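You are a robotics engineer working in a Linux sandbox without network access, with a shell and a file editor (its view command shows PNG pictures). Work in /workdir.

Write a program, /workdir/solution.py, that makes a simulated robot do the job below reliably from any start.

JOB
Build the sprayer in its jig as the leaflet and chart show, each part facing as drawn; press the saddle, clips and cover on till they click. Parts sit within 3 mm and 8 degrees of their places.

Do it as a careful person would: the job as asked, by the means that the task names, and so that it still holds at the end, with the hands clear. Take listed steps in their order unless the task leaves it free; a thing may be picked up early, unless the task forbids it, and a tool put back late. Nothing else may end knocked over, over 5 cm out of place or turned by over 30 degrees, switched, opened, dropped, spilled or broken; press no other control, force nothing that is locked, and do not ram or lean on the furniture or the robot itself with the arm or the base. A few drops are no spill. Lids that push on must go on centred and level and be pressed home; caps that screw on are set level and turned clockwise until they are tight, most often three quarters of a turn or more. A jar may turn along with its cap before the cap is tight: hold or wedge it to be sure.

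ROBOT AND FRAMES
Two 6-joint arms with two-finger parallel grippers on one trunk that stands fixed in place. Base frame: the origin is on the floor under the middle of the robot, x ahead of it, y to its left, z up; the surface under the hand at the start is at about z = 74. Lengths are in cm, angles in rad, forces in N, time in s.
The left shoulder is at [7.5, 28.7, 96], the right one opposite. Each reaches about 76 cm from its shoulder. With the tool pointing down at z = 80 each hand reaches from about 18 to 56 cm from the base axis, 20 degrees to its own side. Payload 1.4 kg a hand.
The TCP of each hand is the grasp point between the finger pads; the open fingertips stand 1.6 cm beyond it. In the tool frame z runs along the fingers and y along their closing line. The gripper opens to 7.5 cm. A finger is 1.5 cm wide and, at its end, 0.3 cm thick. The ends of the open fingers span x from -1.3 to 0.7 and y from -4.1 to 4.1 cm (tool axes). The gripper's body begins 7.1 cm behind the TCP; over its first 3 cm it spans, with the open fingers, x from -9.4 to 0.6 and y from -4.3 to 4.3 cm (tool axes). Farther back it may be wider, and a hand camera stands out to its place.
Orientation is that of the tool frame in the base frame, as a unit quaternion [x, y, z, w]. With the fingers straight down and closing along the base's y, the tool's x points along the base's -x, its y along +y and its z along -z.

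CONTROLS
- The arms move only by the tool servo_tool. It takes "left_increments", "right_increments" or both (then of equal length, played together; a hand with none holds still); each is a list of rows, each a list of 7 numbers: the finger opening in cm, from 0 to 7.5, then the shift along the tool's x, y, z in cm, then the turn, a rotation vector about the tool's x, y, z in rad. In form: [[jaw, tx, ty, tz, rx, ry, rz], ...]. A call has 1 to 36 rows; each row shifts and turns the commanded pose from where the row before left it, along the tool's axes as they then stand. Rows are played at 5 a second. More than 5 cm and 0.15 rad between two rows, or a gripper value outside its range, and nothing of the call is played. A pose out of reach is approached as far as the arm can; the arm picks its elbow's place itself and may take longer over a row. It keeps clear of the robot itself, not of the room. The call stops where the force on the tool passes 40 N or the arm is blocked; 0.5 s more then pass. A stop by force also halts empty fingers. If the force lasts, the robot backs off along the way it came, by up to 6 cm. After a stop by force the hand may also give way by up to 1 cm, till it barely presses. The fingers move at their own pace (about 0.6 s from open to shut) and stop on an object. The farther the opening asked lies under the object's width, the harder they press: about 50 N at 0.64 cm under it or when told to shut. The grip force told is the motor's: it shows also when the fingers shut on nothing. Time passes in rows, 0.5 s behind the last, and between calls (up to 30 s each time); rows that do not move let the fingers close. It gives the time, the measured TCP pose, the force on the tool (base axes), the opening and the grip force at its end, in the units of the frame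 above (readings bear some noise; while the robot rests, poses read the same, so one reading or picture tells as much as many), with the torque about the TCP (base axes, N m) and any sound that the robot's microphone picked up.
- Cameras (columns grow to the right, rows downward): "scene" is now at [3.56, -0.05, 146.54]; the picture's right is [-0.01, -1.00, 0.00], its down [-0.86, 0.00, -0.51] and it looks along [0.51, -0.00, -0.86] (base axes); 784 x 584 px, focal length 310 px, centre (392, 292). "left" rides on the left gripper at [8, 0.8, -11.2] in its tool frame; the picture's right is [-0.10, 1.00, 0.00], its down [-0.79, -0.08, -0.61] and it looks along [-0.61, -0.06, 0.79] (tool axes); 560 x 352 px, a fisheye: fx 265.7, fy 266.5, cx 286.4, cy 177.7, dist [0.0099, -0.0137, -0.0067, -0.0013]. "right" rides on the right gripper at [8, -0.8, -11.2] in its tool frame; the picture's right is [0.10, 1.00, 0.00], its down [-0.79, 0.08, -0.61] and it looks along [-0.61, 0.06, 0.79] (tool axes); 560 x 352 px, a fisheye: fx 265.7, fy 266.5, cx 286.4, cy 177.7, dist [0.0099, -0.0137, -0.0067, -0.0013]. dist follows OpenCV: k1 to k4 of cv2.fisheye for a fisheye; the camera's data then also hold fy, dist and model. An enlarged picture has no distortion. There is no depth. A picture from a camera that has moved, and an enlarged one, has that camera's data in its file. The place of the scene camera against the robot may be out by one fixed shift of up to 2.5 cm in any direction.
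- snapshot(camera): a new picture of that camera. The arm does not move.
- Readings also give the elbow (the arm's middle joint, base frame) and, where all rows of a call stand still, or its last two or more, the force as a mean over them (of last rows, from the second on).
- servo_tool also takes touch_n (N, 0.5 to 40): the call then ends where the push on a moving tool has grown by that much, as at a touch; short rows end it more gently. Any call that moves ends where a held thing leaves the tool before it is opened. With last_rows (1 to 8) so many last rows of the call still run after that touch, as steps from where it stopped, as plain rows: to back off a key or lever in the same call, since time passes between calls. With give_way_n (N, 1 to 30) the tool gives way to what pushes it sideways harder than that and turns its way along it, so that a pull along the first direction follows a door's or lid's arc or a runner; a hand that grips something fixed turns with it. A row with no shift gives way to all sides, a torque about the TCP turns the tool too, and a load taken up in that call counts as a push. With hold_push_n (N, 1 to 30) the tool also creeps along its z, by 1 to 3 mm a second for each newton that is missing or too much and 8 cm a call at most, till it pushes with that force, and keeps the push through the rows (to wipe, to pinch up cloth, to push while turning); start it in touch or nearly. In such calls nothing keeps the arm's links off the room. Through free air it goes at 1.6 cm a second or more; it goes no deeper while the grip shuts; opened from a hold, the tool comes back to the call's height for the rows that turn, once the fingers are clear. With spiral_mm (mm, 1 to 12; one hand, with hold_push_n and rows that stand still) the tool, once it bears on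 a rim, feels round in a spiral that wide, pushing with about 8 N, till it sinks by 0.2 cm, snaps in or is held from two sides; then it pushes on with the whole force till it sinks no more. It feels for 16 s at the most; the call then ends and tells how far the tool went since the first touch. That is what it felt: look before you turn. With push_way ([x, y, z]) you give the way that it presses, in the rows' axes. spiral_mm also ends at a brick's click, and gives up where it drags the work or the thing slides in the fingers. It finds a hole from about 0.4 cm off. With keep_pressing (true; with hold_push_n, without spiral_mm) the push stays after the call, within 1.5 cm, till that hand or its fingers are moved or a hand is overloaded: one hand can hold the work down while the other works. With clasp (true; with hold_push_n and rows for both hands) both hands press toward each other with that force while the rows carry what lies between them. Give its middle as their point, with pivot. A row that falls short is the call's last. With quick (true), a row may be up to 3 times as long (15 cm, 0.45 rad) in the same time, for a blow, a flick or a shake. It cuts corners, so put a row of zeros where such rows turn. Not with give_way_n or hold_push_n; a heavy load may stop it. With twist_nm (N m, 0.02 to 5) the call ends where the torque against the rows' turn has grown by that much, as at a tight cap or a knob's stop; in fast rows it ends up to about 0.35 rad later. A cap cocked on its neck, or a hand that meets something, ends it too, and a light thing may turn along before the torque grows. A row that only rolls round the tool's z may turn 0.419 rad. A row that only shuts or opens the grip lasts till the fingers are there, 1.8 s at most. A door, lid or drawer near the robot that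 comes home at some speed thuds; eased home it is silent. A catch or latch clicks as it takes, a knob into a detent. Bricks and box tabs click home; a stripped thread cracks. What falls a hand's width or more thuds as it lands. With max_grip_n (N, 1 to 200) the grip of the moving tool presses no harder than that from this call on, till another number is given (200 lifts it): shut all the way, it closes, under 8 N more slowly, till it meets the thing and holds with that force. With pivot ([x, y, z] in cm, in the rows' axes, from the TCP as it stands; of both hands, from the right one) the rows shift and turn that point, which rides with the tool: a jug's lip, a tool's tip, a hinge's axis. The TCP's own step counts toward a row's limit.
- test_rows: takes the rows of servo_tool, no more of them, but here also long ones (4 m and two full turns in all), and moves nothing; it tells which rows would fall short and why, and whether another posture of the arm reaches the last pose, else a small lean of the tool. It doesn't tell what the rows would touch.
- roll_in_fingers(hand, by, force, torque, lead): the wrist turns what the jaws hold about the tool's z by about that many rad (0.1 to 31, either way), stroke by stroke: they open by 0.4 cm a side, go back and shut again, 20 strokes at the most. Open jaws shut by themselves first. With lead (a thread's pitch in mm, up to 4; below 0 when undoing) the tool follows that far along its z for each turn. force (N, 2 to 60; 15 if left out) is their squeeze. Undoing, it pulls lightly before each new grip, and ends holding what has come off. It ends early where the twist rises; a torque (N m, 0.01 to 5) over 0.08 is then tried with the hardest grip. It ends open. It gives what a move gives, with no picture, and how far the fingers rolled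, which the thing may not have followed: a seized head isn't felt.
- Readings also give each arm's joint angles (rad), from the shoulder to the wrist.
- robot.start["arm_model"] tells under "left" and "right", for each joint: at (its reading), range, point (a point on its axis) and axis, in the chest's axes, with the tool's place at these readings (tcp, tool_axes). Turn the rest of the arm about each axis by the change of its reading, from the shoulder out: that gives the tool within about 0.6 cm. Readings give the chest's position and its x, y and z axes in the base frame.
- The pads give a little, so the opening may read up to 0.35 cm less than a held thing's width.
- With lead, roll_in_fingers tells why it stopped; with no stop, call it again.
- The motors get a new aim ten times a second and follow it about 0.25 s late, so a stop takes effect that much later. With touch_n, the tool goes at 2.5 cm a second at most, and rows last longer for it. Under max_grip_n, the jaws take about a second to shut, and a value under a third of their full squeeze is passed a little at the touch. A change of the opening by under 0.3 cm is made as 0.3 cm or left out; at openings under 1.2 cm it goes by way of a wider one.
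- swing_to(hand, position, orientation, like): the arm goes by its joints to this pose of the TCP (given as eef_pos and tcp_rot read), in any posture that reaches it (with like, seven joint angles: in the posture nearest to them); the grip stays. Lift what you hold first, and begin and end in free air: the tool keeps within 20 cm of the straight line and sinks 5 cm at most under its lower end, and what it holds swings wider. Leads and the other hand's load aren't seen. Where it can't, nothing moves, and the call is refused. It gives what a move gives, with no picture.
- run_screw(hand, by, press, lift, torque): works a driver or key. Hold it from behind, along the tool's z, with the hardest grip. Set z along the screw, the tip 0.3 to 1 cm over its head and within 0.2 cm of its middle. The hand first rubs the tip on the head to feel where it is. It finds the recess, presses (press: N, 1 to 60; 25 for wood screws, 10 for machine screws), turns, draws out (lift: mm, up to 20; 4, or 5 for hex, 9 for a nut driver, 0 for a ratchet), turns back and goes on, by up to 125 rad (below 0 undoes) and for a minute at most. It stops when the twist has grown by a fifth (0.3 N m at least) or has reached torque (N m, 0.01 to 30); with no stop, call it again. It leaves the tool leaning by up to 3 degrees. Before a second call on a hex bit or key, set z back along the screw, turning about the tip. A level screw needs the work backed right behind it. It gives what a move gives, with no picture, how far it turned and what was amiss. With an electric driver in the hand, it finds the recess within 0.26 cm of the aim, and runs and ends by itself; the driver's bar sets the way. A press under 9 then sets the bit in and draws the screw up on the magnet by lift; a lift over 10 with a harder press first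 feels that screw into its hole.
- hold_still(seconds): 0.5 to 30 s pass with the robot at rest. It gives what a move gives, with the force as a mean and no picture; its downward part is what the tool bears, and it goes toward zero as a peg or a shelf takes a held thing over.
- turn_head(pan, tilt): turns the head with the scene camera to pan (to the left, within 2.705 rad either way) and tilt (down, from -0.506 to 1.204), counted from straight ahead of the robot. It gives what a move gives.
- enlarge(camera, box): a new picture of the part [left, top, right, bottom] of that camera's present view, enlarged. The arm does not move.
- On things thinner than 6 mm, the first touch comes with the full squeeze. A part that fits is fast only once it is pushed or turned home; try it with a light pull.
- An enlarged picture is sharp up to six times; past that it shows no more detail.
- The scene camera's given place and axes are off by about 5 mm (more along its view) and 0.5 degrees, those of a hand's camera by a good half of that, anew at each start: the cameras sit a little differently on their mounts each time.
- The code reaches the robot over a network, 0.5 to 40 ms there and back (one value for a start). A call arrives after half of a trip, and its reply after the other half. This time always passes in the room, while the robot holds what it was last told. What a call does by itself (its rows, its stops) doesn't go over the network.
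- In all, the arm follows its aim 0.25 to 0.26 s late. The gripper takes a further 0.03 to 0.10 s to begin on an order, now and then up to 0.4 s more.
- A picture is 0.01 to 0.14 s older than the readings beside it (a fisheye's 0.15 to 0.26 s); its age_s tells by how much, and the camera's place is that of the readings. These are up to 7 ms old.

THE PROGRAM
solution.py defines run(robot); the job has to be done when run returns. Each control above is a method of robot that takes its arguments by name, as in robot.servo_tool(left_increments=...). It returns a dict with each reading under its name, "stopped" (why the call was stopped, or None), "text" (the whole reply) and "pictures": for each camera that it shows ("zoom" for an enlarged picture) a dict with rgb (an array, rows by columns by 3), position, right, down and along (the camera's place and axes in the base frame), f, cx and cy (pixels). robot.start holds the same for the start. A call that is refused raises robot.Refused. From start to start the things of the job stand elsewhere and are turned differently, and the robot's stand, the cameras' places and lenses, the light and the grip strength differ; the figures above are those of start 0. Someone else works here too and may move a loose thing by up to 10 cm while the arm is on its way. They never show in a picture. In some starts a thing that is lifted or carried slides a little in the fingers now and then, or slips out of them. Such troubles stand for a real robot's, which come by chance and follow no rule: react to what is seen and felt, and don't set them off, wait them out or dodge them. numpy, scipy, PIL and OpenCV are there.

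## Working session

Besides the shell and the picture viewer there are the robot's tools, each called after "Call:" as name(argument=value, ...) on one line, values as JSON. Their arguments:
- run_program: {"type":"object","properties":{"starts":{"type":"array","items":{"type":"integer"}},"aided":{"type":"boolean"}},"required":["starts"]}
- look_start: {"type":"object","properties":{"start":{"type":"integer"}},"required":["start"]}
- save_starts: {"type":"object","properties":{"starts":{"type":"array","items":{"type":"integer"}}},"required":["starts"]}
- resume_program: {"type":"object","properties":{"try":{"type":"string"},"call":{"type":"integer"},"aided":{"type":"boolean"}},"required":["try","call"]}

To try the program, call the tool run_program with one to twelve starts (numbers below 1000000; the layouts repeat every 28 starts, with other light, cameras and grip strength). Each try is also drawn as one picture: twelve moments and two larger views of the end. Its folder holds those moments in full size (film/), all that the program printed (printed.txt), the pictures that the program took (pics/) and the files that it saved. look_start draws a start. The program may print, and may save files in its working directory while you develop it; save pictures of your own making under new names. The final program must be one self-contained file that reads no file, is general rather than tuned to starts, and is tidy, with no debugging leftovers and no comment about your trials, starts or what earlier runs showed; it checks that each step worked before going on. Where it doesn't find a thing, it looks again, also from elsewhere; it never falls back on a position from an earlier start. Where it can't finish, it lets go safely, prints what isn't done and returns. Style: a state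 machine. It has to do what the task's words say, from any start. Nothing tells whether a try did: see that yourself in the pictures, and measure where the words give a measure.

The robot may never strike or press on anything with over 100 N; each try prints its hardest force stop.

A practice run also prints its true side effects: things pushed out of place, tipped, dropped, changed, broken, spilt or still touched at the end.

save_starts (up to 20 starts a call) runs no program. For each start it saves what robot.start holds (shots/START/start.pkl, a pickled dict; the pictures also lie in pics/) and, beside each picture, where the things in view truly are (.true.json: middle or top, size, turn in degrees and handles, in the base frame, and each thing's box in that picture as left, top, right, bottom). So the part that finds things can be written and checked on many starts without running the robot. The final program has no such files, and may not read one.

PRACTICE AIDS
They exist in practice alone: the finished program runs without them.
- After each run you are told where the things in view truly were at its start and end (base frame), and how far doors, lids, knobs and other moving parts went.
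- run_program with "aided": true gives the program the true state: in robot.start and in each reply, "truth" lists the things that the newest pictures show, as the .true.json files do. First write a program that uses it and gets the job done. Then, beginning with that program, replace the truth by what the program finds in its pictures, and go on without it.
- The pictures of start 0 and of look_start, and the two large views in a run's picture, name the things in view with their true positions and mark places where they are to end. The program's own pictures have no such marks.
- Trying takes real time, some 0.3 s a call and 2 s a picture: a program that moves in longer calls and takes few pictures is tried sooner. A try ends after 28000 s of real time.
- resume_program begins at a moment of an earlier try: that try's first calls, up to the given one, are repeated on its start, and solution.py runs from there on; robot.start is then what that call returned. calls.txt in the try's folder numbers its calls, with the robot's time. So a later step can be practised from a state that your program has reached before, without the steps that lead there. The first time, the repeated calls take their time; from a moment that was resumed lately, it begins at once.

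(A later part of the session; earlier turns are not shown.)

```bash
cd /workdir; cat src/h_plan.py
```

```text
# ---------------------------------------------------------------- ways to hold a part

Grips = namedtuple('Grips', 'T width cost')
TIP, WIDE_OPEN = FINGER[0, 0], 7.5
FINGER_CORNERS = np.array([(x, share * outer, z, share) for z, back, front, _, outer in FINGER[:4]
                           for x in (back, front) for share in (0, 1)])


def patch_points(patches):
    grids = [np.meshgrid(*(np.linspace(lo, hi, 1 + round((hi - lo) / 0.14)) for lo, hi in patch)) for patch in patches]
    return np.vstack([np.stack(grid, -1).reshape(-1, 2) for grid in grids])


@functools.cache
def skin_points(solid):
    """Points along all edges of a solid."""
    step = 0.5 if solid.radius > 8 else 0.25
    counts = 2 + (np.linalg.norm(solid.edges[:, 1] - solid.edges[:, 0], axis=1) / step).astype(int)
    points = np.vstack([np.linspace(a, b, n) for (a, b), n in zip(solid.edges, counts)])
    return points[np.unique(np.rint(1.5 * points / step), axis=0, return_index=True)[1]]


def under_finger(x, z, grow):
    """Whether points lie within a finger's outline, grown by so much."""
    return (z < TIP + grow) & (x < finger_at(z, 2) + grow) & (x > finger_at(z, 1) - 1.3 * grow)


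def finger_places(kind, face, own, weight, width):
    """Good places (x, z, cost) of the TCP on a face; all points are given along the tool's axes."""
    step = 0.8 if kind.large else 0.35
    sideways = np.arange(math.floor(face[:, 0].min() / step), face[:, 0].max() / step + 1.5) * step
    depths = np.arange(face[:, 2].min() + 0.26, min(face[:, 2].max() + 0.8, face[:, 2].min() + 5.5), 0.2) - TIP
    x0, z0 = (a.reshape(-1, 1) for a in np.meshgrid(sideways, depths))
    x, z = face[:, 0] - x0, face[:, 2] - z0
    touch, sure = under_finger(x, z, 0) & (z > -1), under_finger(x, z, -0.22) & (z > -1)
    count = np.maximum(touch.sum(1), 1)
    middle = touch @ face[:, ::2] / count[:, None]
    size = np.sqrt(np.maximum(touch @ (face[:, ::2] ** 2).sum(1) / count - (middle ** 2).sum(1), 1e-4))
    lever = np.linalg.norm(middle - weight[::2], axis=1)
    cost = (0.35 / size + 1.2 * (1 - sure.sum(1) / count) ** 2 + 0.25 * np.abs(middle[:, 1] - z0[:, 0] - 1.0)
            + (0.12 * (lever + abs(weight[1])) if kind.large else 0.5 * lever))
    cost += 0.6 * (width < 0.3) * np.maximum(0, 2.2 - x.max(1))
    rows = np.flatnonzero((sure.sum(1) > 1) & (size > 0.17))
    aside = np.abs(own[:, 1]) - width / 2
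    near = (aside > 0.03) & (aside < 3.2)
    x, z = own[near, 0] - x0[rows], own[near, 2] - z0[rows]
    beside = aside[near] < finger_at(z, 4) + 0.55
    cost[rows] += 1.0 * (under_finger(x, z, 0.5) & beside).any(1)
    rows = rows[~(under_finger(x, z, 0.28) & beside).any(1)]
    rows = rows[np.argsort(cost[rows])]
    rows = rows[cost[rows] < cost[rows].min(initial=9) + 1.6]
    return [(x0[k, 0], z0[k, 0], cost[k]) for depth in depths for k in rows[z0[rows, 0] == depth][:4]]


@functools.cache
def grips_of(kind):
    """Tool poses in the part's frame that hold it, their widths, and a cost that is low for firm ones."""
    found = []
    for pad, flip, pitch in itertools.product(kind.pads, (1, -1), np.arange(48) * np.pi / 24):
        u, v = np.delete(np.eye(3), pad.axis, 0)
        y, z = flip * np.eye(3)[pad.axis], math.cos(pitch) * u + math.sin(pitch) * v
        if kind.large and z[2] > -0.6:
            continue
        rot, width = np.c_[np.cross(y, z), y, z], pad.span[1] - pad.span[0]
        centre = np.eye(3)[pad.axis] * sum(pad.span) / 2
        points = patch_points(pad.patches) @ [u, v] + centre, skin_points(kind.body), kind.weight_at
        by_edges = kind.thin and width > 1
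        for x, depth, cost in finger_places(kind, *((p - centre) @ rot for p in points), width):
            found.append((pose(rot, centre + rot @ (x, 0, depth)), width, cost + 2.5 * by_edges))
    return Grips(*map(np.array, zip(*found)))


def finger_cloud(width, spare, points=FINGER_POINTS):
    """Points over the room that both fingers need to open from a width by so much a side."""
    y = width / 2 + points[:, 1] + spare * points[:, 3]
    return np.vstack([np.c_[points[:, 0], way * y, points[:, 2]] for way in (-1, 1)])


def crowding(relief, points, levels):
    """For each set of points: infinite where the first margin isn't kept, else a cost for the others."""
    cost = np.where(relief.sunk(points, levels[0][0]) > -levels[0][1], np.inf, 0)
    rows = np.flatnonzero(cost == 0)
    for margin, weight in levels[1:]:
        cost[rows] += weight * np.clip(relief.sunk(points[rows], margin) / margin + 1, 0, 1)
    return cost


def in_chunks(rows):
    return np.array_split(rows, 1 + len(rows) // 1000)


def posture_cost(side, tools, relief):
    """How awkward tool poses are for an arm: its reach, its joints' ends, its camera's view, room for its body."""
    q, slack = inverse(side, tools)
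    margin = np.minimum(q - JOINT_LO, JOINT_HI - (0, 0, 0, 0.12, 0, 0) - q).min(-1)
    camera_height = tools[:, 2, :3] @ camera_mount(side)[:3, 3]
    cost = (np.where((slack > 0.7) & (margin > 0.09), 0, np.inf) + 0.45 * np.maximum(0, 3.2 - slack) ** 2
            + 12 * np.maximum(0, 0.35 - margin) ** 2 + 1.5 * (1 + tools[:, 2, 2]) + 3 * tools[:, 2, 1] ** 2
            + 0.2 * np.maximum(0, 6.5 - camera_height) + 0.06 * np.maximum(0, -side * tools[:, 1, 3] - 8))
    for rows in in_chunks(np.flatnonzero(np.isfinite(cost))):
        cost[rows] += crowding(relief, apply(tools[rows], BODY_POINTS[side]), [(0.5, 0.4), (1.5, 1.2)])
    return cost


def finger_cost(tools, widths, spare, relief, points=FINGER_POINTS):
    """How crowded the fingers are in these tool poses."""
    cost = np.zeros(len(tools))
    for width in np.unique(widths):
        rows = np.flatnonzero(widths == width)
        cost[rows] = crowding(relief, apply(tools[rows], finger_cloud(width, spare, FINGER_CORNERS[:8])), [(0, 0.05)])
        for chunk in in_chunks(rows[cost[rows] == 0]):
            cloud = apply(tools[chunk], finger_cloud(width, spare, points))
            cost[chunk] = crowding(relief, cloud, [(0, 0.05), (0.2, 2.0), (0.5, 0.6)])
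    return cost


# ---------------------------------------------------------------- planning a part's way to its seat

Move = namedtuple('Move', 'side grip width target stop cost rough', defaults=[False])
ARMS = (1, -1)
PICK_SPARE, RELEASE_SPARE, PRESS_GAP = 0.4, 0.22, 0.45
REGRIP_COST, GOOD_ENOUGH = 3.0, 7.0
LEAN, SWEEPS = 10 * DEG, (7.0, 4.0)


def least(values, groups, count):
    """The least of the values in each numbered group, along the last axis."""
    out = np.full(values.shape[:-1] + (count,), np.inf)
    for row, source in zip(out.reshape(-1, count), values.reshape(len(out.reshape(-1, count)), -1)):
        np.minimum.at(row, groups, source)
    return out


class Place:
    """Poses of a part that would all do, each at an extra cost, and the wanted grips that come from above."""

    def __init__(self, kind, poses, extras=0.0, wanted=True):
        grips, ups = grips_of(kind), poses[:, 2, :3].T
        fit = (grips.T[:, :3, 2] @ ups < -0.55) & (np.abs(grips.T[:, :3, 1] @ ups) < 0.72)
        self.grip, self.variant = np.nonzero(fit & np.reshape(wanted, (-1, 1)))
        self.poses, self.count = poses, len(grips.T)
        self.tools, self.widths = poses[self.variant] @ grips.T[self.grip], grips.width[self.grip]
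        self.entries = np.tile(np.broadcast_to(extras, len(poses))[self.variant], (2, 1))

    def rate(self, relief, spare):
        """The cost of holding the part here, by arm and grip."""
        self.entries += [posture_cost(side, self.tools, relief) for side in ARMS]
        rows = np.flatnonzero(np.isfinite(self.entries).any(0))
        self.entries[:, rows] += finger_cost(self.tools[rows], self.widths[rows], spare, relief)
        return least(self.entries, self.grip, self.count)

    def pose_for(self, arm, grip):
        rows = np.flatnonzero(self.grip == grip)
        return self.poses[self.variant[rows[self.entries[arm, rows].argmin()]]]


class Stand(Place):
    """A way to lie on a level surface, to be tried quickly at many stations; like grips are tried as one."""

    def __init__(self, kind, poses, extras, spare):
        super().__init__(kind, poses, extras)
        self.extras = extras
        room = finger_cost(shifted(self.tools, TABLE_Z * EZ), self.widths, spare, Relief(), FINGER_CORNERS)
        rows = np.flatnonzero(np.isfinite(room))
        self.grip, self.own = self.grip[rows], self.entries[0, rows] + room[rows]
        looks = np.rint(np.c_[self.tools[rows, :3, 1] * 9, self.tools[rows, :3, 2] * 12, self.tools[rows, :2, 3] / 3])
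        _, first, self.group = np.unique(looks, axis=0, return_index=True, return_inverse=True)
        self.tools, self.group = self.tools[rows[first]], self.group.ravel()
        self.variant = self.widths = self.entries = None

    def postures(self, arm, groups, stations, relief):
        tools = (stations[:, None] @ self.tools[groups]).reshape(-1, 4, 4)
        return posture_cost(ARMS[arm], tools, relief).reshape(len(stations), len(groups))

    def by_station(self, grip_costs, stations, relief):
        """The least cost at each station, given what each arm and grip costs elsewhere."""
        best = np.full(len(stations), np.inf)
        for arm, costs in enumerate(least(self.own + grip_costs[:, self.grip], self.group, len(self.tools))):
            groups = np.flatnonzero(np.isfinite(costs))
            groups = groups[np.argsort(costs[groups])[:200]]
            best = np.minimum(best, (self.postures(arm, groups, stations, relief) + costs[groups]).min(1, initial=np.inf))
        return best

    def by_grip(self, station_costs, stations, relief):
        """The least cost of each arm and grip, given what each station costs afterwards."""
        rows = np.argsort(station_costs)[:80]
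        groups = np.arange(len(self.tools))
        costs = np.array([(self.postures(arm, groups, stations[rows], relief) + station_costs[rows, None]).min(0, initial=np.inf)
                          for arm in (0, 1)])
        return least(self.own + costs[:, self.group], self.grip, self.count)


@functools.lru_cache(2)
def stands_of(kind):
    """For each steady way to lie: how the part may be put down so, and how taken up."""
    stands = []
    for lie in kind.lies:
        rest = kind.lying(lie)
        corners, weight = apply(rest, kind.solid.corners), apply(rest, kind.weight_at)
        foot = cv2.convexHull(corners[corners[:, 2] < 0.03, :2].astype(np.float32))
        footing = cv2.pointPolygonTest(foot, tuple(weight[:2].tolist()), True) / weight[2]
        rolls = kind.round_axis is not None and abs(lie[2, kind.round_axis]) < 0.5
        if footing > 0.25 or rolls or kind.large:
            leans = [np.eye(3)] + [spin(axis, way * 0.2) for axis in (0, 1) for way in (-1, 1)
                                   if footing > 0.5 and kind.round_axis is None and not kind.large]
            put = np.concatenate([kind.lying(lean @ lie) @ kind.twins for lean in leans])
            extras = np.repeat([0.0] + [1.2] * (len(leans) - 1), len(kind.twins)) + 1.0 * (footing < 0.4 and not rolls)
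            stands.append((Stand(kind, put, extras, PICK_SPARE), Stand(kind, rest @ kind.twins, 0.0, PICK_SPARE)))
    return [(put, take) for put, take in stands if len(put.tools) and len(take.tools)]


def stations_for(kind, bench, relief, parking):
    """Frames on free level spots, turned every way; for parking, away from the jig."""
    step, far, wide = (3.0, 74, 60) if kind.large else (1.0, 62, 50)
    spots = np.stack(np.meshgrid(np.arange(24, far, step), np.arange(-wide, wide, step), TABLE_Z), -1).reshape(-1, 3)
    turns = pose(rz(np.arange(24) * np.pi / 12))
    if kind.large:
        stations = (pose(at=spots)[:, None] @ turns).reshape(-1, 4, 4)
        feet = apply(stations, skin_points(kind.solid)[::12])
        free = (relief.under(feet, 1.5).max(1) < TABLE_Z + 0.1) & (bench.on_table(feet).min(1) > 1)
        return stations[np.random.default_rng(0).permutation(np.flatnonzero(free))[:500]]
    radius = round(kind.reach + 1.2, 1)
    spots[:, 2] = relief.under(spots, radius)
    free = (spots[:, 2] - relief.under(spots, -radius) < 0.1) & (spots[:, 2] < TABLE_Z + 1.1)
    free &= bench.on_table(spots) > radius + 1.5
    if parking:
        free &= (np.abs(apply(inv(bench.jig), spots)[:, :2]) > (11.3 + radius, 13.1 + radius)).any(1)
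    spots = spots[free]
    merit = (sum(2.0 * (relief.under(spots, radius + more) < spots[:, 2] + 1.1) for more in (1.5, 3.0))
             - 0.12 * np.abs(spots[:, 0] - 38) - 0.04 * np.abs(spots[:, 1]))
    chosen = []
    for spot in spots[np.argsort(-merit)]:
        if len(chosen) < 10 and all(norm(spot - other) > 8 for other in chosen):
            chosen.append(spot)
    return (pose(at=np.reshape(chosen, (-1, 1, 3))) @ turns).reshape(-1, 4, 4)


def seat_place(part, bench):
    """Where the hand may let go of a part: in its seat, or a little above it."""
    kind, seat = part.kind, bench.seat(part)
    rises = [0.0] if kind.large else [0.0, 0.15, 0.3, 0.45, 0.6][:5 if kind is JET else 4 if kind.snaps else 3]
    poses = np.concatenate([shifted(seat, rise * EZ) @ kind.twins for rise in rises])
    return Place(kind, poses, np.repeat(5 * np.array(rises), len(kind.twins)))


def leaning_poses(kind, jig):
    """Poses in which a board leans with one end on a block of the jig, facing either way."""
    poses, height = [], kind.body.hi[2]
    for (_, face, way, span), facing in itertools.product(BLOCKS[:2], (0, np.pi)):
        gap = 0.1 + (min(BLOCK_HEIGHT, 2 * height) - height) * LEAN
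        rot = rx(way * LEAN) @ rz(facing + np.pi / 2 * (kind is CHARGER))
        poses.append(jig @ pose(rot, (span[0] + 0.8 - kind.body.hi.max(), face + way * (BLOCK_THICKNESS + gap), height)))
    return poses


def plan_move(part, bench, start, before=(), aside=False):
    """The next move of a part toward its seat, by way of free spots if need be; None if there is none.

    start is what it costs to take the part, by arm and grip. With aside, the part is not seated by this move.
    With before, these parts are to be built in first, and the part only gets out of their way.
    """
    kind, grips = part.kind, grips_of(part.kind)
    now = bench.relief([part])
    later = bench.relief([part, *before], before) if before else now
    if not np.isfinite(start).any():
        return None

    def cheapest(place, costs, stop):
        arm, grip = np.unravel_index((start + costs).argmin(), start.shape)
        total = start[arm, grip] + costs[arm, grip]
        if np.isfinite(total):
            return [Move(ARMS[arm], grips.T[grip], grips.width[grip], place.pose_for(arm, grip), stop, total)]
        return []

    seat = seat_place(part, bench)
    onward = direct = seat.rate(later, RELEASE_SPARE) + 3.0 * (kind.thin & (grips.width > 1))
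    moves = [] if before or aside else cheapest(seat, onward, 'seat')
    if moves and moves[0].cost < GOOD_ENOUGH:
        return moves[0]
    for T in leaning_poses(kind, bench.jig) if kind.thin and not before else ():
        block = Place(kind, T[None])
        holding = block.rate(now, PICK_SPARE)
        costs = holding + (holding + grips.cost + direct).min() + REGRIP_COST
        moves += cheapest(block, costs, 'block')
        onward = np.minimum(onward, costs)
    both = bench.relief([part], before) if before else now
    stations = stations_for(kind, bench, both, bool(before))
    for _ in range(3 if len(stations) and not (kind.thin and aside) else 0):
        onward = onward + grips.cost + REGRIP_COST
        ahead = [(put, take, take.by_station(onward, stations, later)) for put, take in stands_of(kind)]
        ahead = [entry for entry in ahead if np.isfinite(entry[2]).any()]
        trials = []
        for put, take, rest in ahead:
            rows = np.flatnonzero(np.isfinite(rest))
            totals = put.by_station(start, stations[rows], now) + rest[rows]
            trials += [(total, stations[k], put, take) for total, k in zip(totals, rows) if np.isfinite(total)]
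        tried = []
        for total, station, put, take in sorted(trials, key=lambda trial: trial[0]):
            if len(tried) > 11 or total > min([move.cost for move in moves], default=np.inf) - 0.3:
                break
            if sum(norm(station[:3, 3] - other[:3, 3]) < 1 for other in tried) < 3:
                tried.append(station)
                leaving = Place(kind, station @ take.poses, wanted=np.isfinite(onward).any(0))
                arriving = Place(kind, station @ put.poses, put.extras, np.isfinite(start).any(0))
                rest = (leaving.rate(later, PICK_SPARE) + onward).min()
                moves += cheapest(arriving, arriving.rate(now, PICK_SPARE) + rest, 'table')
        if moves or not ahead:
            break
        onward = np.min([put.by_grip(rest, stations, later) for put, _, rest in ahead], 0)
    return min(moves, key=lambda move: move.cost, default=None)


def unlike(A, B):
    """How far poses are from others, with a radian counted as 2 cm."""
    change = inv(A) @ B
    angle = np.arccos(np.clip((np.trace(change[..., :3, :3], axis1=-2, axis2=-1) - 1) / 2, -1, 1))
    return np.linalg.norm(change[..., :3, 3], axis=-1) + 2 * angle


def grip_gaps(kind, grip):
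    """How unlike this grip each known one is, for each twin of the part."""
    return unlike(grips_of(kind).T, (kind.twins @ grip)[:, None])


def pick_costs(part, relief):
    """The ways to take a loose part where it lies, and their cost by arm and grip."""
    source = Place(part.kind, part.T @ part.kind.twins)
    return source, source.rate(relief, PICK_SPARE) + grips_of(part.kind).cost


def must_move_early(part, bench, before):
    """Whether a part lies where the shell is to go, or will be hard to get at once those before it are built in."""
    room = Relief([(SHELL.solid, bench.seat(bench.shell))])
    if (room.under(apply(part.T, part.solid.corners), 2.5) > TABLE_Z + 0.1).any():
        return True
    if room.under(part.T[:3, 3], 16) < TABLE_Z + 0.1:
        return False
    later = pick_costs(part, bench.relief([part, *before], before))[1].min()
    return later > 5 and later >= pick_costs(part, bench.relief([part]))[1].min() + 1.5


def fetching_grips(part):
    """Tool poses whose pads lie over the middle of a part, however it is turned, their widths and their costs."""
    body = part.kind.body
    corners, middle = apply(part.T, body.corners), apply(part.T, body.middle)
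    yaw, tilt, overlap, rise = (a.ravel() for a in np.meshgrid(
        np.arange(48) * np.pi / 24, np.arange(-21, 58, 3) * DEG, (0.3, 0.45, 0.6),
        np.arange(0, min(0.5, np.ptp(corners[:, 2]) / 2 - 0.1), 0.15)))
    rots = rz(yaw) @ ry(-tilt) @ DOWN
    spans = (corners - middle) @ rots[:, :, 1].T
    widths = np.round(np.ptp(spans, axis=0) + 0.2, 1)
    on_pad = np.c_[np.sign(tilt) * (FINGER[0, 2] - overlap), -(spans.max(0) + spans.min(0)) / 2, TIP - overlap]
    tools = pose(rots, middle + rise[:, None] * EZ - (rots @ on_pad[..., None])[..., 0])
    along = np.abs(rots[:, :, 1] @ part.T[:3, :3]).clip(0, 1)
    if part.kind.round_axis is not None:
        along = np.c_[along[:, part.kind.round_axis], np.sqrt(1 - along[:, part.kind.round_axis] ** 2)]
    skew = np.arccos(along.max(1))
    costs = 2 * skew * widths + 4 * rise - 5 * overlap + 3
    return tools, widths, np.where((widths < WIDE_OPEN - 0.3) & (skew < 0.5), costs, np.inf)


def plan_fetch(part, bench, before):
    """A move that takes a part across its middle and sets it down on a free spot."""
    kind, relief = part.kind, bench.relief([part])
    tools, widths, own = fetching_grips(part)
    rows = np.flatnonzero(np.isfinite(own))
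    own[rows] += finger_cost(tools[rows], widths[rows], PICK_SPARE, relief)
    tools, widths, own = (a[np.isfinite(own)] for a in (tools, widths, own))
    foot = np.r_[part.middle()[:2], apply(part.T, kind.body.corners)[:, 2].min()]
    stations = stations_for(kind, bench, bench.relief([part], before), True)
    targets, moves = stations @ shifted(part.T, -foot), []
    for side in ARMS if len(stations) else ():
        costs = own + posture_cost(side, tools, relief)
        for other, grip in part.failures:
            costs += 2.0 * (other == side) * np.clip(1.5 - unlike(tools, part.T @ grip), 0, 1)
        for k in np.argsort(costs)[:min(12, np.isfinite(costs).sum())]:
            grip = inv(part.T) @ tools[k]
            there = (posture_cost(side, targets @ grip, relief) + np.linspace(0, 2, len(targets))
                     + finger_cost(targets @ grip, widths[[k] * len(targets)], PICK_SPARE, relief))
            moves.append(Move(side, grip, widths[k], targets[there.argmin()], 'table', costs[k] + there.min(), True))
    return min((move for move in moves if np.isfinite(move.cost)), key=lambda move: move.cost, default=None)


def plan_pick(part, bench, before):
    """The pose in which a loose part is taken and its next move; grips like those that failed are avoided."""
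    kind, grips = part.kind, grips_of(part.kind)
    source, start = pick_costs(part, bench.relief([part]))
    for side, grip in part.failures:
        start[ARMS.index(side)] += 2.0 * np.clip(1.5 - grip_gaps(kind, grip).min(0), 0, 1)
    move = plan_move(part, bench, start, before)
    if move is None:
        return part.T, None if kind.large else plan_fetch(part, bench, before)
    return source.pose_for(ARMS.index(move.side), np.abs(grips.T - move.grip).sum((1, 2)).argmin()), move


def plan_put_down(part, bench, side, grip):
    """A move that lays aside a part that is already held, and the twin of the part that it is meant for."""
    gaps = grip_gaps(part.kind, grip)
    start = np.full((2, gaps.shape[1]), np.inf)
    start[ARMS.index(side)] = np.where(gaps.min(0) < gaps.min() + 0.6, 10 * gaps.min(0), np.inf)
    move = plan_move(part, bench, start, aside=True)
    return move and part.kind.nearest_twin(inv(grip), inv(move.grip)), move


# ---------------------------------------------------------------- postures for looking, pressing and sweeping

def tool_turns(side, point):
    """Many ways to turn a hand that works at a point, with its fingers more or less down."""
    heading = math.atan2(*(point - shoulder(side))[1::-1])
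    tilt, roll, yaw = (a.ravel() * DEG for a in np.meshgrid(np.arange(-30, 66, 5), (-20, 0, 20), np.arange(-105, 106, 15)))
    return rz(heading) @ ry(-tilt) @ rx(roll) @ rz(yaw) @ DOWN


def plan_view(point, relief, distance, sides, earlier=(), facing=np.zeros(3)):
    """An arm and a pose from which its camera looks freely down at a point.

    The line of sight is unlike the earlier ones, and shows a face that has the normal facing.
    """
    options = []
    for side in sides:
        rots, mount = tool_turns(side, point), camera_mount(side)
        rays = rots @ mount[:3, :3] @ unit((0, -0.2, 1))
        eyes = point - distance * rays
        tools = pose(rots, eyes - rots @ mount[:3, 3])
        line = point - rays[:, None] * np.arange(1.5, 9, 0.3)[:, None]
        cost = posture_cost(side, tools, relief) + 5 * rays[:, 2] + 4 * np.clip(relief.sunk(line, 0.3) + 0.5, 0, 1.5)
        cost += crowding(relief, apply(tools, finger_cloud(4, 0, FINGER_CORNERS)), [(1.2, 1.5)])
        cost += sum(7 * np.clip(1 - np.linalg.norm(rays - ray, axis=1) / 0.9, 0, 1) for ray in earlier)
        cost -= 6 * np.minimum(np.abs(rays @ facing), 0.6)
        options.append((cost.min() + 1.5 * (side != sides[0]), side, tools[cost.argmin()]))
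    cost, side, tool = min(options, key=lambda option: option[0])
    return (side, tool) if np.isfinite(cost) else None


def plan_press(point, relief, across, tried):
    """An arm and a pose in which its fingertips stand on a point and pressing twists its wrist least.

    Tips that bear on both sides of the point, in the direction across, are preferred, and so are poses unlike those tried.
    """
    options, tips = [], finger_cloud(PRESS_GAP, 0, FINGER_CORNERS[:4])
    yaw, tilt = (a.ravel() * DEG for a in np.meshgrid(np.arange(0, 360, 15), np.arange(-30, 46, 5)))
    for side in ARMS:
        rots = np.concatenate([tool_turns(side, point), rz(yaw) @ ry(-tilt) @ DOWN])
        corners = tips @ np.swapaxes(rots, 1, 2)
        bearing = np.exp(-(corners[..., 2:] - corners[..., 2:].min(1, keepdims=True)) / 0.08)
        bearing /= bearing.sum(1, keepdims=True)
        offsets = (corners * bearing).sum(1)
        stance = np.sqrt((((corners - offsets[:, None]) @ across) ** 2 * bearing[..., 0]).sum(1))
        offsets[:, 2] = corners[..., 2].min(1)
        tools = pose(rots, point - offsets)
        _, joints, axes = chain(side, inverse(side, tools)[0])
        levers = np.linalg.norm(np.cross(axes, point - joints)[:, 3:, 2], axis=1)
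        cost = (posture_cost(side, tools, relief) + 0.25 * levers - 10 * np.minimum(stance, 0.35)
                + finger_cost(shifted(tools, 0.3 * EZ), np.full(len(tools), PRESS_GAP), 0, relief))
        for hand, tool in tried:
            cost += 4 * (hand == side) * np.exp(-((tools - tool)[:, :3] ** 2).sum((1, 2)) / 1.5)
        options.append((cost.min(), side, tools[cost.argmin()]))
    cost, side, tool = min(options, key=lambda option: option[0])
    return (side, tool) if np.isfinite(cost) else None


def plan_sweep(part, bench):
    """An arm and the two poses between which its fingertips sweep a part that no grip reaches to a better place."""
    relief, around, middle = bench.relief(), bench.relief([part]), part.middle()
    corners, fingers = apply(part.T, part.solid.corners), finger_cloud(PRESS_GAP, 0)
    options = [(np.inf, None)]
    for side, way, length in itertools.product(ARMS, rz(np.arange(24) * np.pi / 12)[:, :, 0], SWEEPS):
        path = np.linspace(0, length, 13)[:, None] * way
        hindrance = np.maximum(around.sunk(corners + path[:, None], -0.4), 0)
        nearer = way @ unit(shoulder(side) - middle) > 0.1
        if not nearer or hindrance.max() > hindrance[0] + 0.4 or bench.on_table(middle + path[-1]) < 2:
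            continue
        rots = tool_turns(side, middle)
        afterwards = 0.5 * norm(middle + path[-1] - shoulder(side)) + 0.5 * around.sunk(corners + path[-1], 1.5)
        for behind in np.arange(0, part.kind.reach + 0.6, 0.5):
            tools = pose(rots, middle - behind * way - TIP * rots[:, :, 2])
            tools = tools[inverse(side, shifted(tools, 2 * EZ))[1] > 0]
            lift = np.maximum(0, relief.sunk(apply(tools, fingers), 0.1))
            tools = shifted(tools, lift[:, None] * EZ)
            cost = afterwards + 2 * lift + posture_cost(side, tools, relief)
            cost += 5 * np.maximum(0, tools[:, 2, 3] + TIP * tools[:, 2, 2] - corners[:, 2].max() + 0.5)
            rows = np.argsort(cost)[:min(40, np.isfinite(cost).sum())]
            for k in [k for k in rows if around.sunk(apply(shifted(tools[k], path), fingers), 0.1).max() < 0][:3]:
                swept = shifted(tools[k], path)
                options.append((cost[k] + posture_cost(side, swept, around).mean(), (side, swept[0], swept[-1])))
    return min(options, key=lambda option: option[0])[1]
```

```bash
cd /workdir; cat dev/notes.py; cat dev/rec.py; cat dev/ed.py
```

```text
# ---- development notes (not part of the final program)
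import os as _os, io as _io, json as _js, glob as _gl
cv2.setNumThreads(1)
_OPT = _js.load(open('/workdir/dev/opt.json'))
_T0 = _tm.time()
def _fmt(a):
    if isinstance(a, np.ndarray): return '[' + ' '.join(('%.2f' if abs(a).max() > .09 else '%.3f') % x for x in a.ravel()) + ']'
    return '%.2f' % a if isinstance(a, float) else str(a)
def note(*a):
    with open('log.txt', 'a') as f: print('   ', *map(_fmt, a), file=f)
def _named():
    return {id(v): k for k, v in globals().items() if isinstance(v, (Kind, Solid, type))}
class _P(_pk.Pickler):
    def persistent_id(s, o):
        return 'robot' if isinstance(o, Recorder) else s.names.get(id(o))
class _U(_pk.Unpickler):
    def persistent_load(s, k): return s.robot if k == 'robot' else globals()[k]
def checkpoint(job, state):
    import zlib
    r = job.robot
    with open('log.txt', 'a') as f:
        print('%d t=%.0f real=%.0f %s %s' % (r.n, r.t, _tm.time() - _T0, state.__name__, job.part.name if job.part else ''), file=f)
    _os.makedirs('states', exist_ok=True)
    b = _io.BytesIO(); p = _P(b); p.names = _named()
    p.names.update({id(k.solid): n + '.solid' for n, k in globals().items() if isinstance(k, Kind)})
    p.dump((job, state.__name__, {h: {k: v for k, v in q.items()} for h, q in r.start['pictures'].items() if h != 'scene'} if 0 else None))
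    name = 'states/%05d.pkl' % r.n
    if not _os.path.exists(name): open(name, 'wb').write(zlib.compress(b.getvalue(), 1))
    stop = _OPT.get('stop')
    if stop and state.__name__ == 'choose' and any(p.built and p.name == stop for p in job.bench.parts): raise SystemExit
    if _os.path.exists('/workdir/dev/halt'): raise SystemExit
def load_state(path, robot):
    import zlib
    u = _U(_io.BytesIO(zlib.decompress(open(path, 'rb').read()))); u.robot = robot
    u.persistent_load = lambda k: robot if k == 'robot' else eval(k, globals())
    return u.load()
def resumed(robot):
    try:
        if robot.start['t'] == 0:
            job = Job(robot); job.run(job.set_up)
        else:
            run, n = _OPT['resume']; robot.n = n
            job, state, _ = load_state('/workdir/runs/%s/states/%05d.pkl' % (run, n), robot)
            _arm = globals()['Arm']; globals()['Arm'] = lambda *a: None
            fresh = Job(robot); globals()['Arm'] = _arm
            for o, new in [(job, fresh), (job.bench, Bench())] + [(p, Part(p.name, p.kind)) for p in job.bench.parts]:
                for k, v in vars(new).items(): vars(o).setdefault(k, v)
            exec(_OPT.get('patch', ''), dict(globals(), job=job))
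            if _OPT.get('x'): exec(open('/workdir/dev/' + _OPT['x']).read(), dict(globals(), job=job))
            job.run(getattr(job, _OPT.get('state') or state))
    except SystemExit:
        print('halted')
    print('calls', robot.n, 'sim', robot.t, 'real', round(_tm.time() - _T0))
    return True
def _draw(view, things):
    im = np.clip((view.raw * np.float32(view.gain) / 255) ** .8 * 255, 0, 255).astype(np.uint8)
    for s, T, col in things:
        for p in visible_edges(s, T, view, step=3, most=4000).pixels:
            u, v = np.round(p).astype(int)
            if 0 <= u < im.shape[1] and 0 <= v < im.shape[0]: im[v, u] = col
    return im
def _save(name, im):
    _os.makedirs('ov', exist_ok=True); cv2.imwrite('ov/%s.jpg' % name, im[..., ::-1], [1, 92])
def note_fit(job, what, view, part, A, B, score, solid=None, count=None, quiet=0):
    solid = solid or part.solid
    if B is None: note(what, 'NONE'); _save('%05d_%s' % (job.robot.n, what), _draw(view, [])); return
    if part is not None and not part.kind.large: B = part.kind.nearest_twin(B, A)
    H = job.arm.T; d = twist_between(A, B, H[:3, 3] if solid.radius > 8 else A[:3, 3])
    if what == 'held': d = np.r_[d[:3] @ H[:3, :3], d[3:] @ H[:3, :3]]
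    if not quiet: note(job.robot.n, what, score, d[:3], (d[3:] / DEG).round(1), '' if count is None else 'n%d' % count, 's%.1f%%' % (100 * _SIZE[0]))
    with open('fits.pkl', 'ab') as f: _pk.dump((job.robot.n, what, job.part.name, A, B, score, view.T, view.f, view.centre, H, job.arm.gap, job.arm.side, _SIZE[0], job.arm.joints, job.arm.bias), f)
    _save('%05d_%s' % (job.robot.n, what), _draw(view, [(solid, B, (255, 0, 255)), (*view.others[-1], (0, 255, 255))]))
def note_bench(job, view):
    b = job.bench
    note('survey: jig', b.jig[:2, 3], 'boards', list(b.boards), 'missing', [p.name for p in b.parts if p.T is None])
    view.others = []
    _save('%05d_survey' % job.robot.n, cv2.resize(_draw(view, [(s, T, (255, 0, 255)) for s, T in b.things()]), None, fx=.6, fy=.6, interpolation=cv2.INTER_AREA))
def _desc(side, T):
    q, s = inverse(side, T)
    return '%s t%.0f az%.0f r%.0f sl%.1f' % (_fmt(T[:3, 3]), angle_between(T[:3, 2], -EZ) / DEG, math.atan2(T[1, 2], T[0, 2]) / DEG, abs(math.asin(T[2, 1])) / DEG, s)
def note_move(job, source):
    m = job.move
    if m is None: return note('NO PLAN')
    note('LR'[m.side < 0], 'w%.1f c%.1f' % (m.width, m.cost), _desc(m.side, source @ m.grip), '->', _desc(m.side, m.target @ m.grip), m.stop + ' ROUGH' * m.rough)
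def note_stop(job):
    import sys
    note('STOPPED', repr(sys.exc_info()[1])[:200], 'gap', job.arm.gap, job.arm.force)
    if not isinstance(sys.exc_info()[1], Stopped):
        import traceback; note('TRACE', traceback.format_exc()[-700:])
def _truth(job, name):
    xs = [x for k, x in job.robot.truth.items() if k[0] in name]
    return xs
def note_truth(job, final=False):
    p = job.part; sh = _truth(job, 'lower shell')
    if not sh: return
    sh = sh[0]; S = pose(rz((sh['yaw'] + 90) * DEG), sh['centre']) @ pose(at=-SHELL.solid.middle - (.1, .07, -.1))
    want = np.array(SEATS.get(p.name, (0, 0, 0))) + p.solid.middle
    if p is job.bench.shell: return note('TRUTH shell', sh['centre'], sh['yaw'], sh['tilt'])
    xs = [(apply(inv(S), x['centre']) - want, x) for x in _truth(job, p.name)]
    if xs:
        d, x = min(xs, key=lambda a: norm(a[0]))
        note('FINAL' if final else 'TRUTH', p.name, d, 'yaw %.0f tilt %d' % (x['yaw'] - sh['yaw'], x['tilt']))
_KNOWN = ('t:', 'left', 'right', 'chest', 'head', 'stops so far', 'pictures')
def note_reply(reply):
    extra = [l for l in reply['text'].split('\n') if not l.startswith(_KNOWN)]
    if extra or reply['stopped']: note('REPLY', reply['t'], reply['stopped'], [k for k in reply if not k.startswith(_KNOWN + ('truth', 'stopped', 'text')) and k != 't'], extra)
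_SIZE = [0]
def note_size(x): _SIZE[0] = x
def true_of(job, name):
    return ' '.join('%s y%.0f t%d' % (x['centre'], x['yaw'], x['tilt']) for x in job.robot.last.get('truth') or [] if name in x['name'])


# ---- development recorder (not part of the final program)
import pickle as _pk, time as _tm
np.set_printoptions(precision=3, suppress=True, linewidth=170)
class Recorder:
    def __init__(s, robot):
        s._r = robot; s.start = robot.start; s.Refused = robot.Refused; s.n = 0; s.t = robot.start['t']
        s.truth = {}; s.tag = None; s._f = open('calls.pkl', 'wb'); s._put('start', {}, robot.start); s.last = robot.start; s.tag = None
    def _put(s, name, k, r):
        r = dict(r)
        if 'pictures' in r: r['pictures'] = {c: {a: b for a, b in p.items() if a != 'rgb'} for c, p in r['pictures'].items()}
        _pk.dump((name, k, r, getattr(s, 'tag', None)), s._f); s._f.flush()
    def __getattr__(s, name):
        f = getattr(s._r, name)
        def g(**k):
            try: r = f(**k)
            except s.Refused as e:
                s._put(name, k, {'refused': str(e)}); raise
            new = {}
            for x in r.get('truth') or []: new[x['name'], sum(q[0] == x['name'] for q in new)] = x
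            s.truth.update(new)
            s.n += 1; s._put(name, k, r); s.t = r.get('t', s.t); s.last = r if 't' in r else s.last
            return r
        return g
def sub(f,a,b,n=1):
    f='/workdir/'+(f if '/' in f else 'src/'+[x for x in __import__('os').listdir('/workdir/src') if x.startswith(f+'_')][0])
    s=open(f).read(); assert s.count(a)>=1,(f,a); assert n==0 or s.count(a)==1,('many',f,a); open(f,'w').write(s.replace(a,b))
def between(f,a,b,new):
    f='/workdir/'+(f if '/' in f else 'src/'+[x for x in __import__('os').listdir('/workdir/src') if x.startswith(f+'_')][0])
    s=open(f).read(); i=s.index(a); j=s.index(b,i) if b else len(s); open(f,'w').write(s[:i]+new+s[j:])
```

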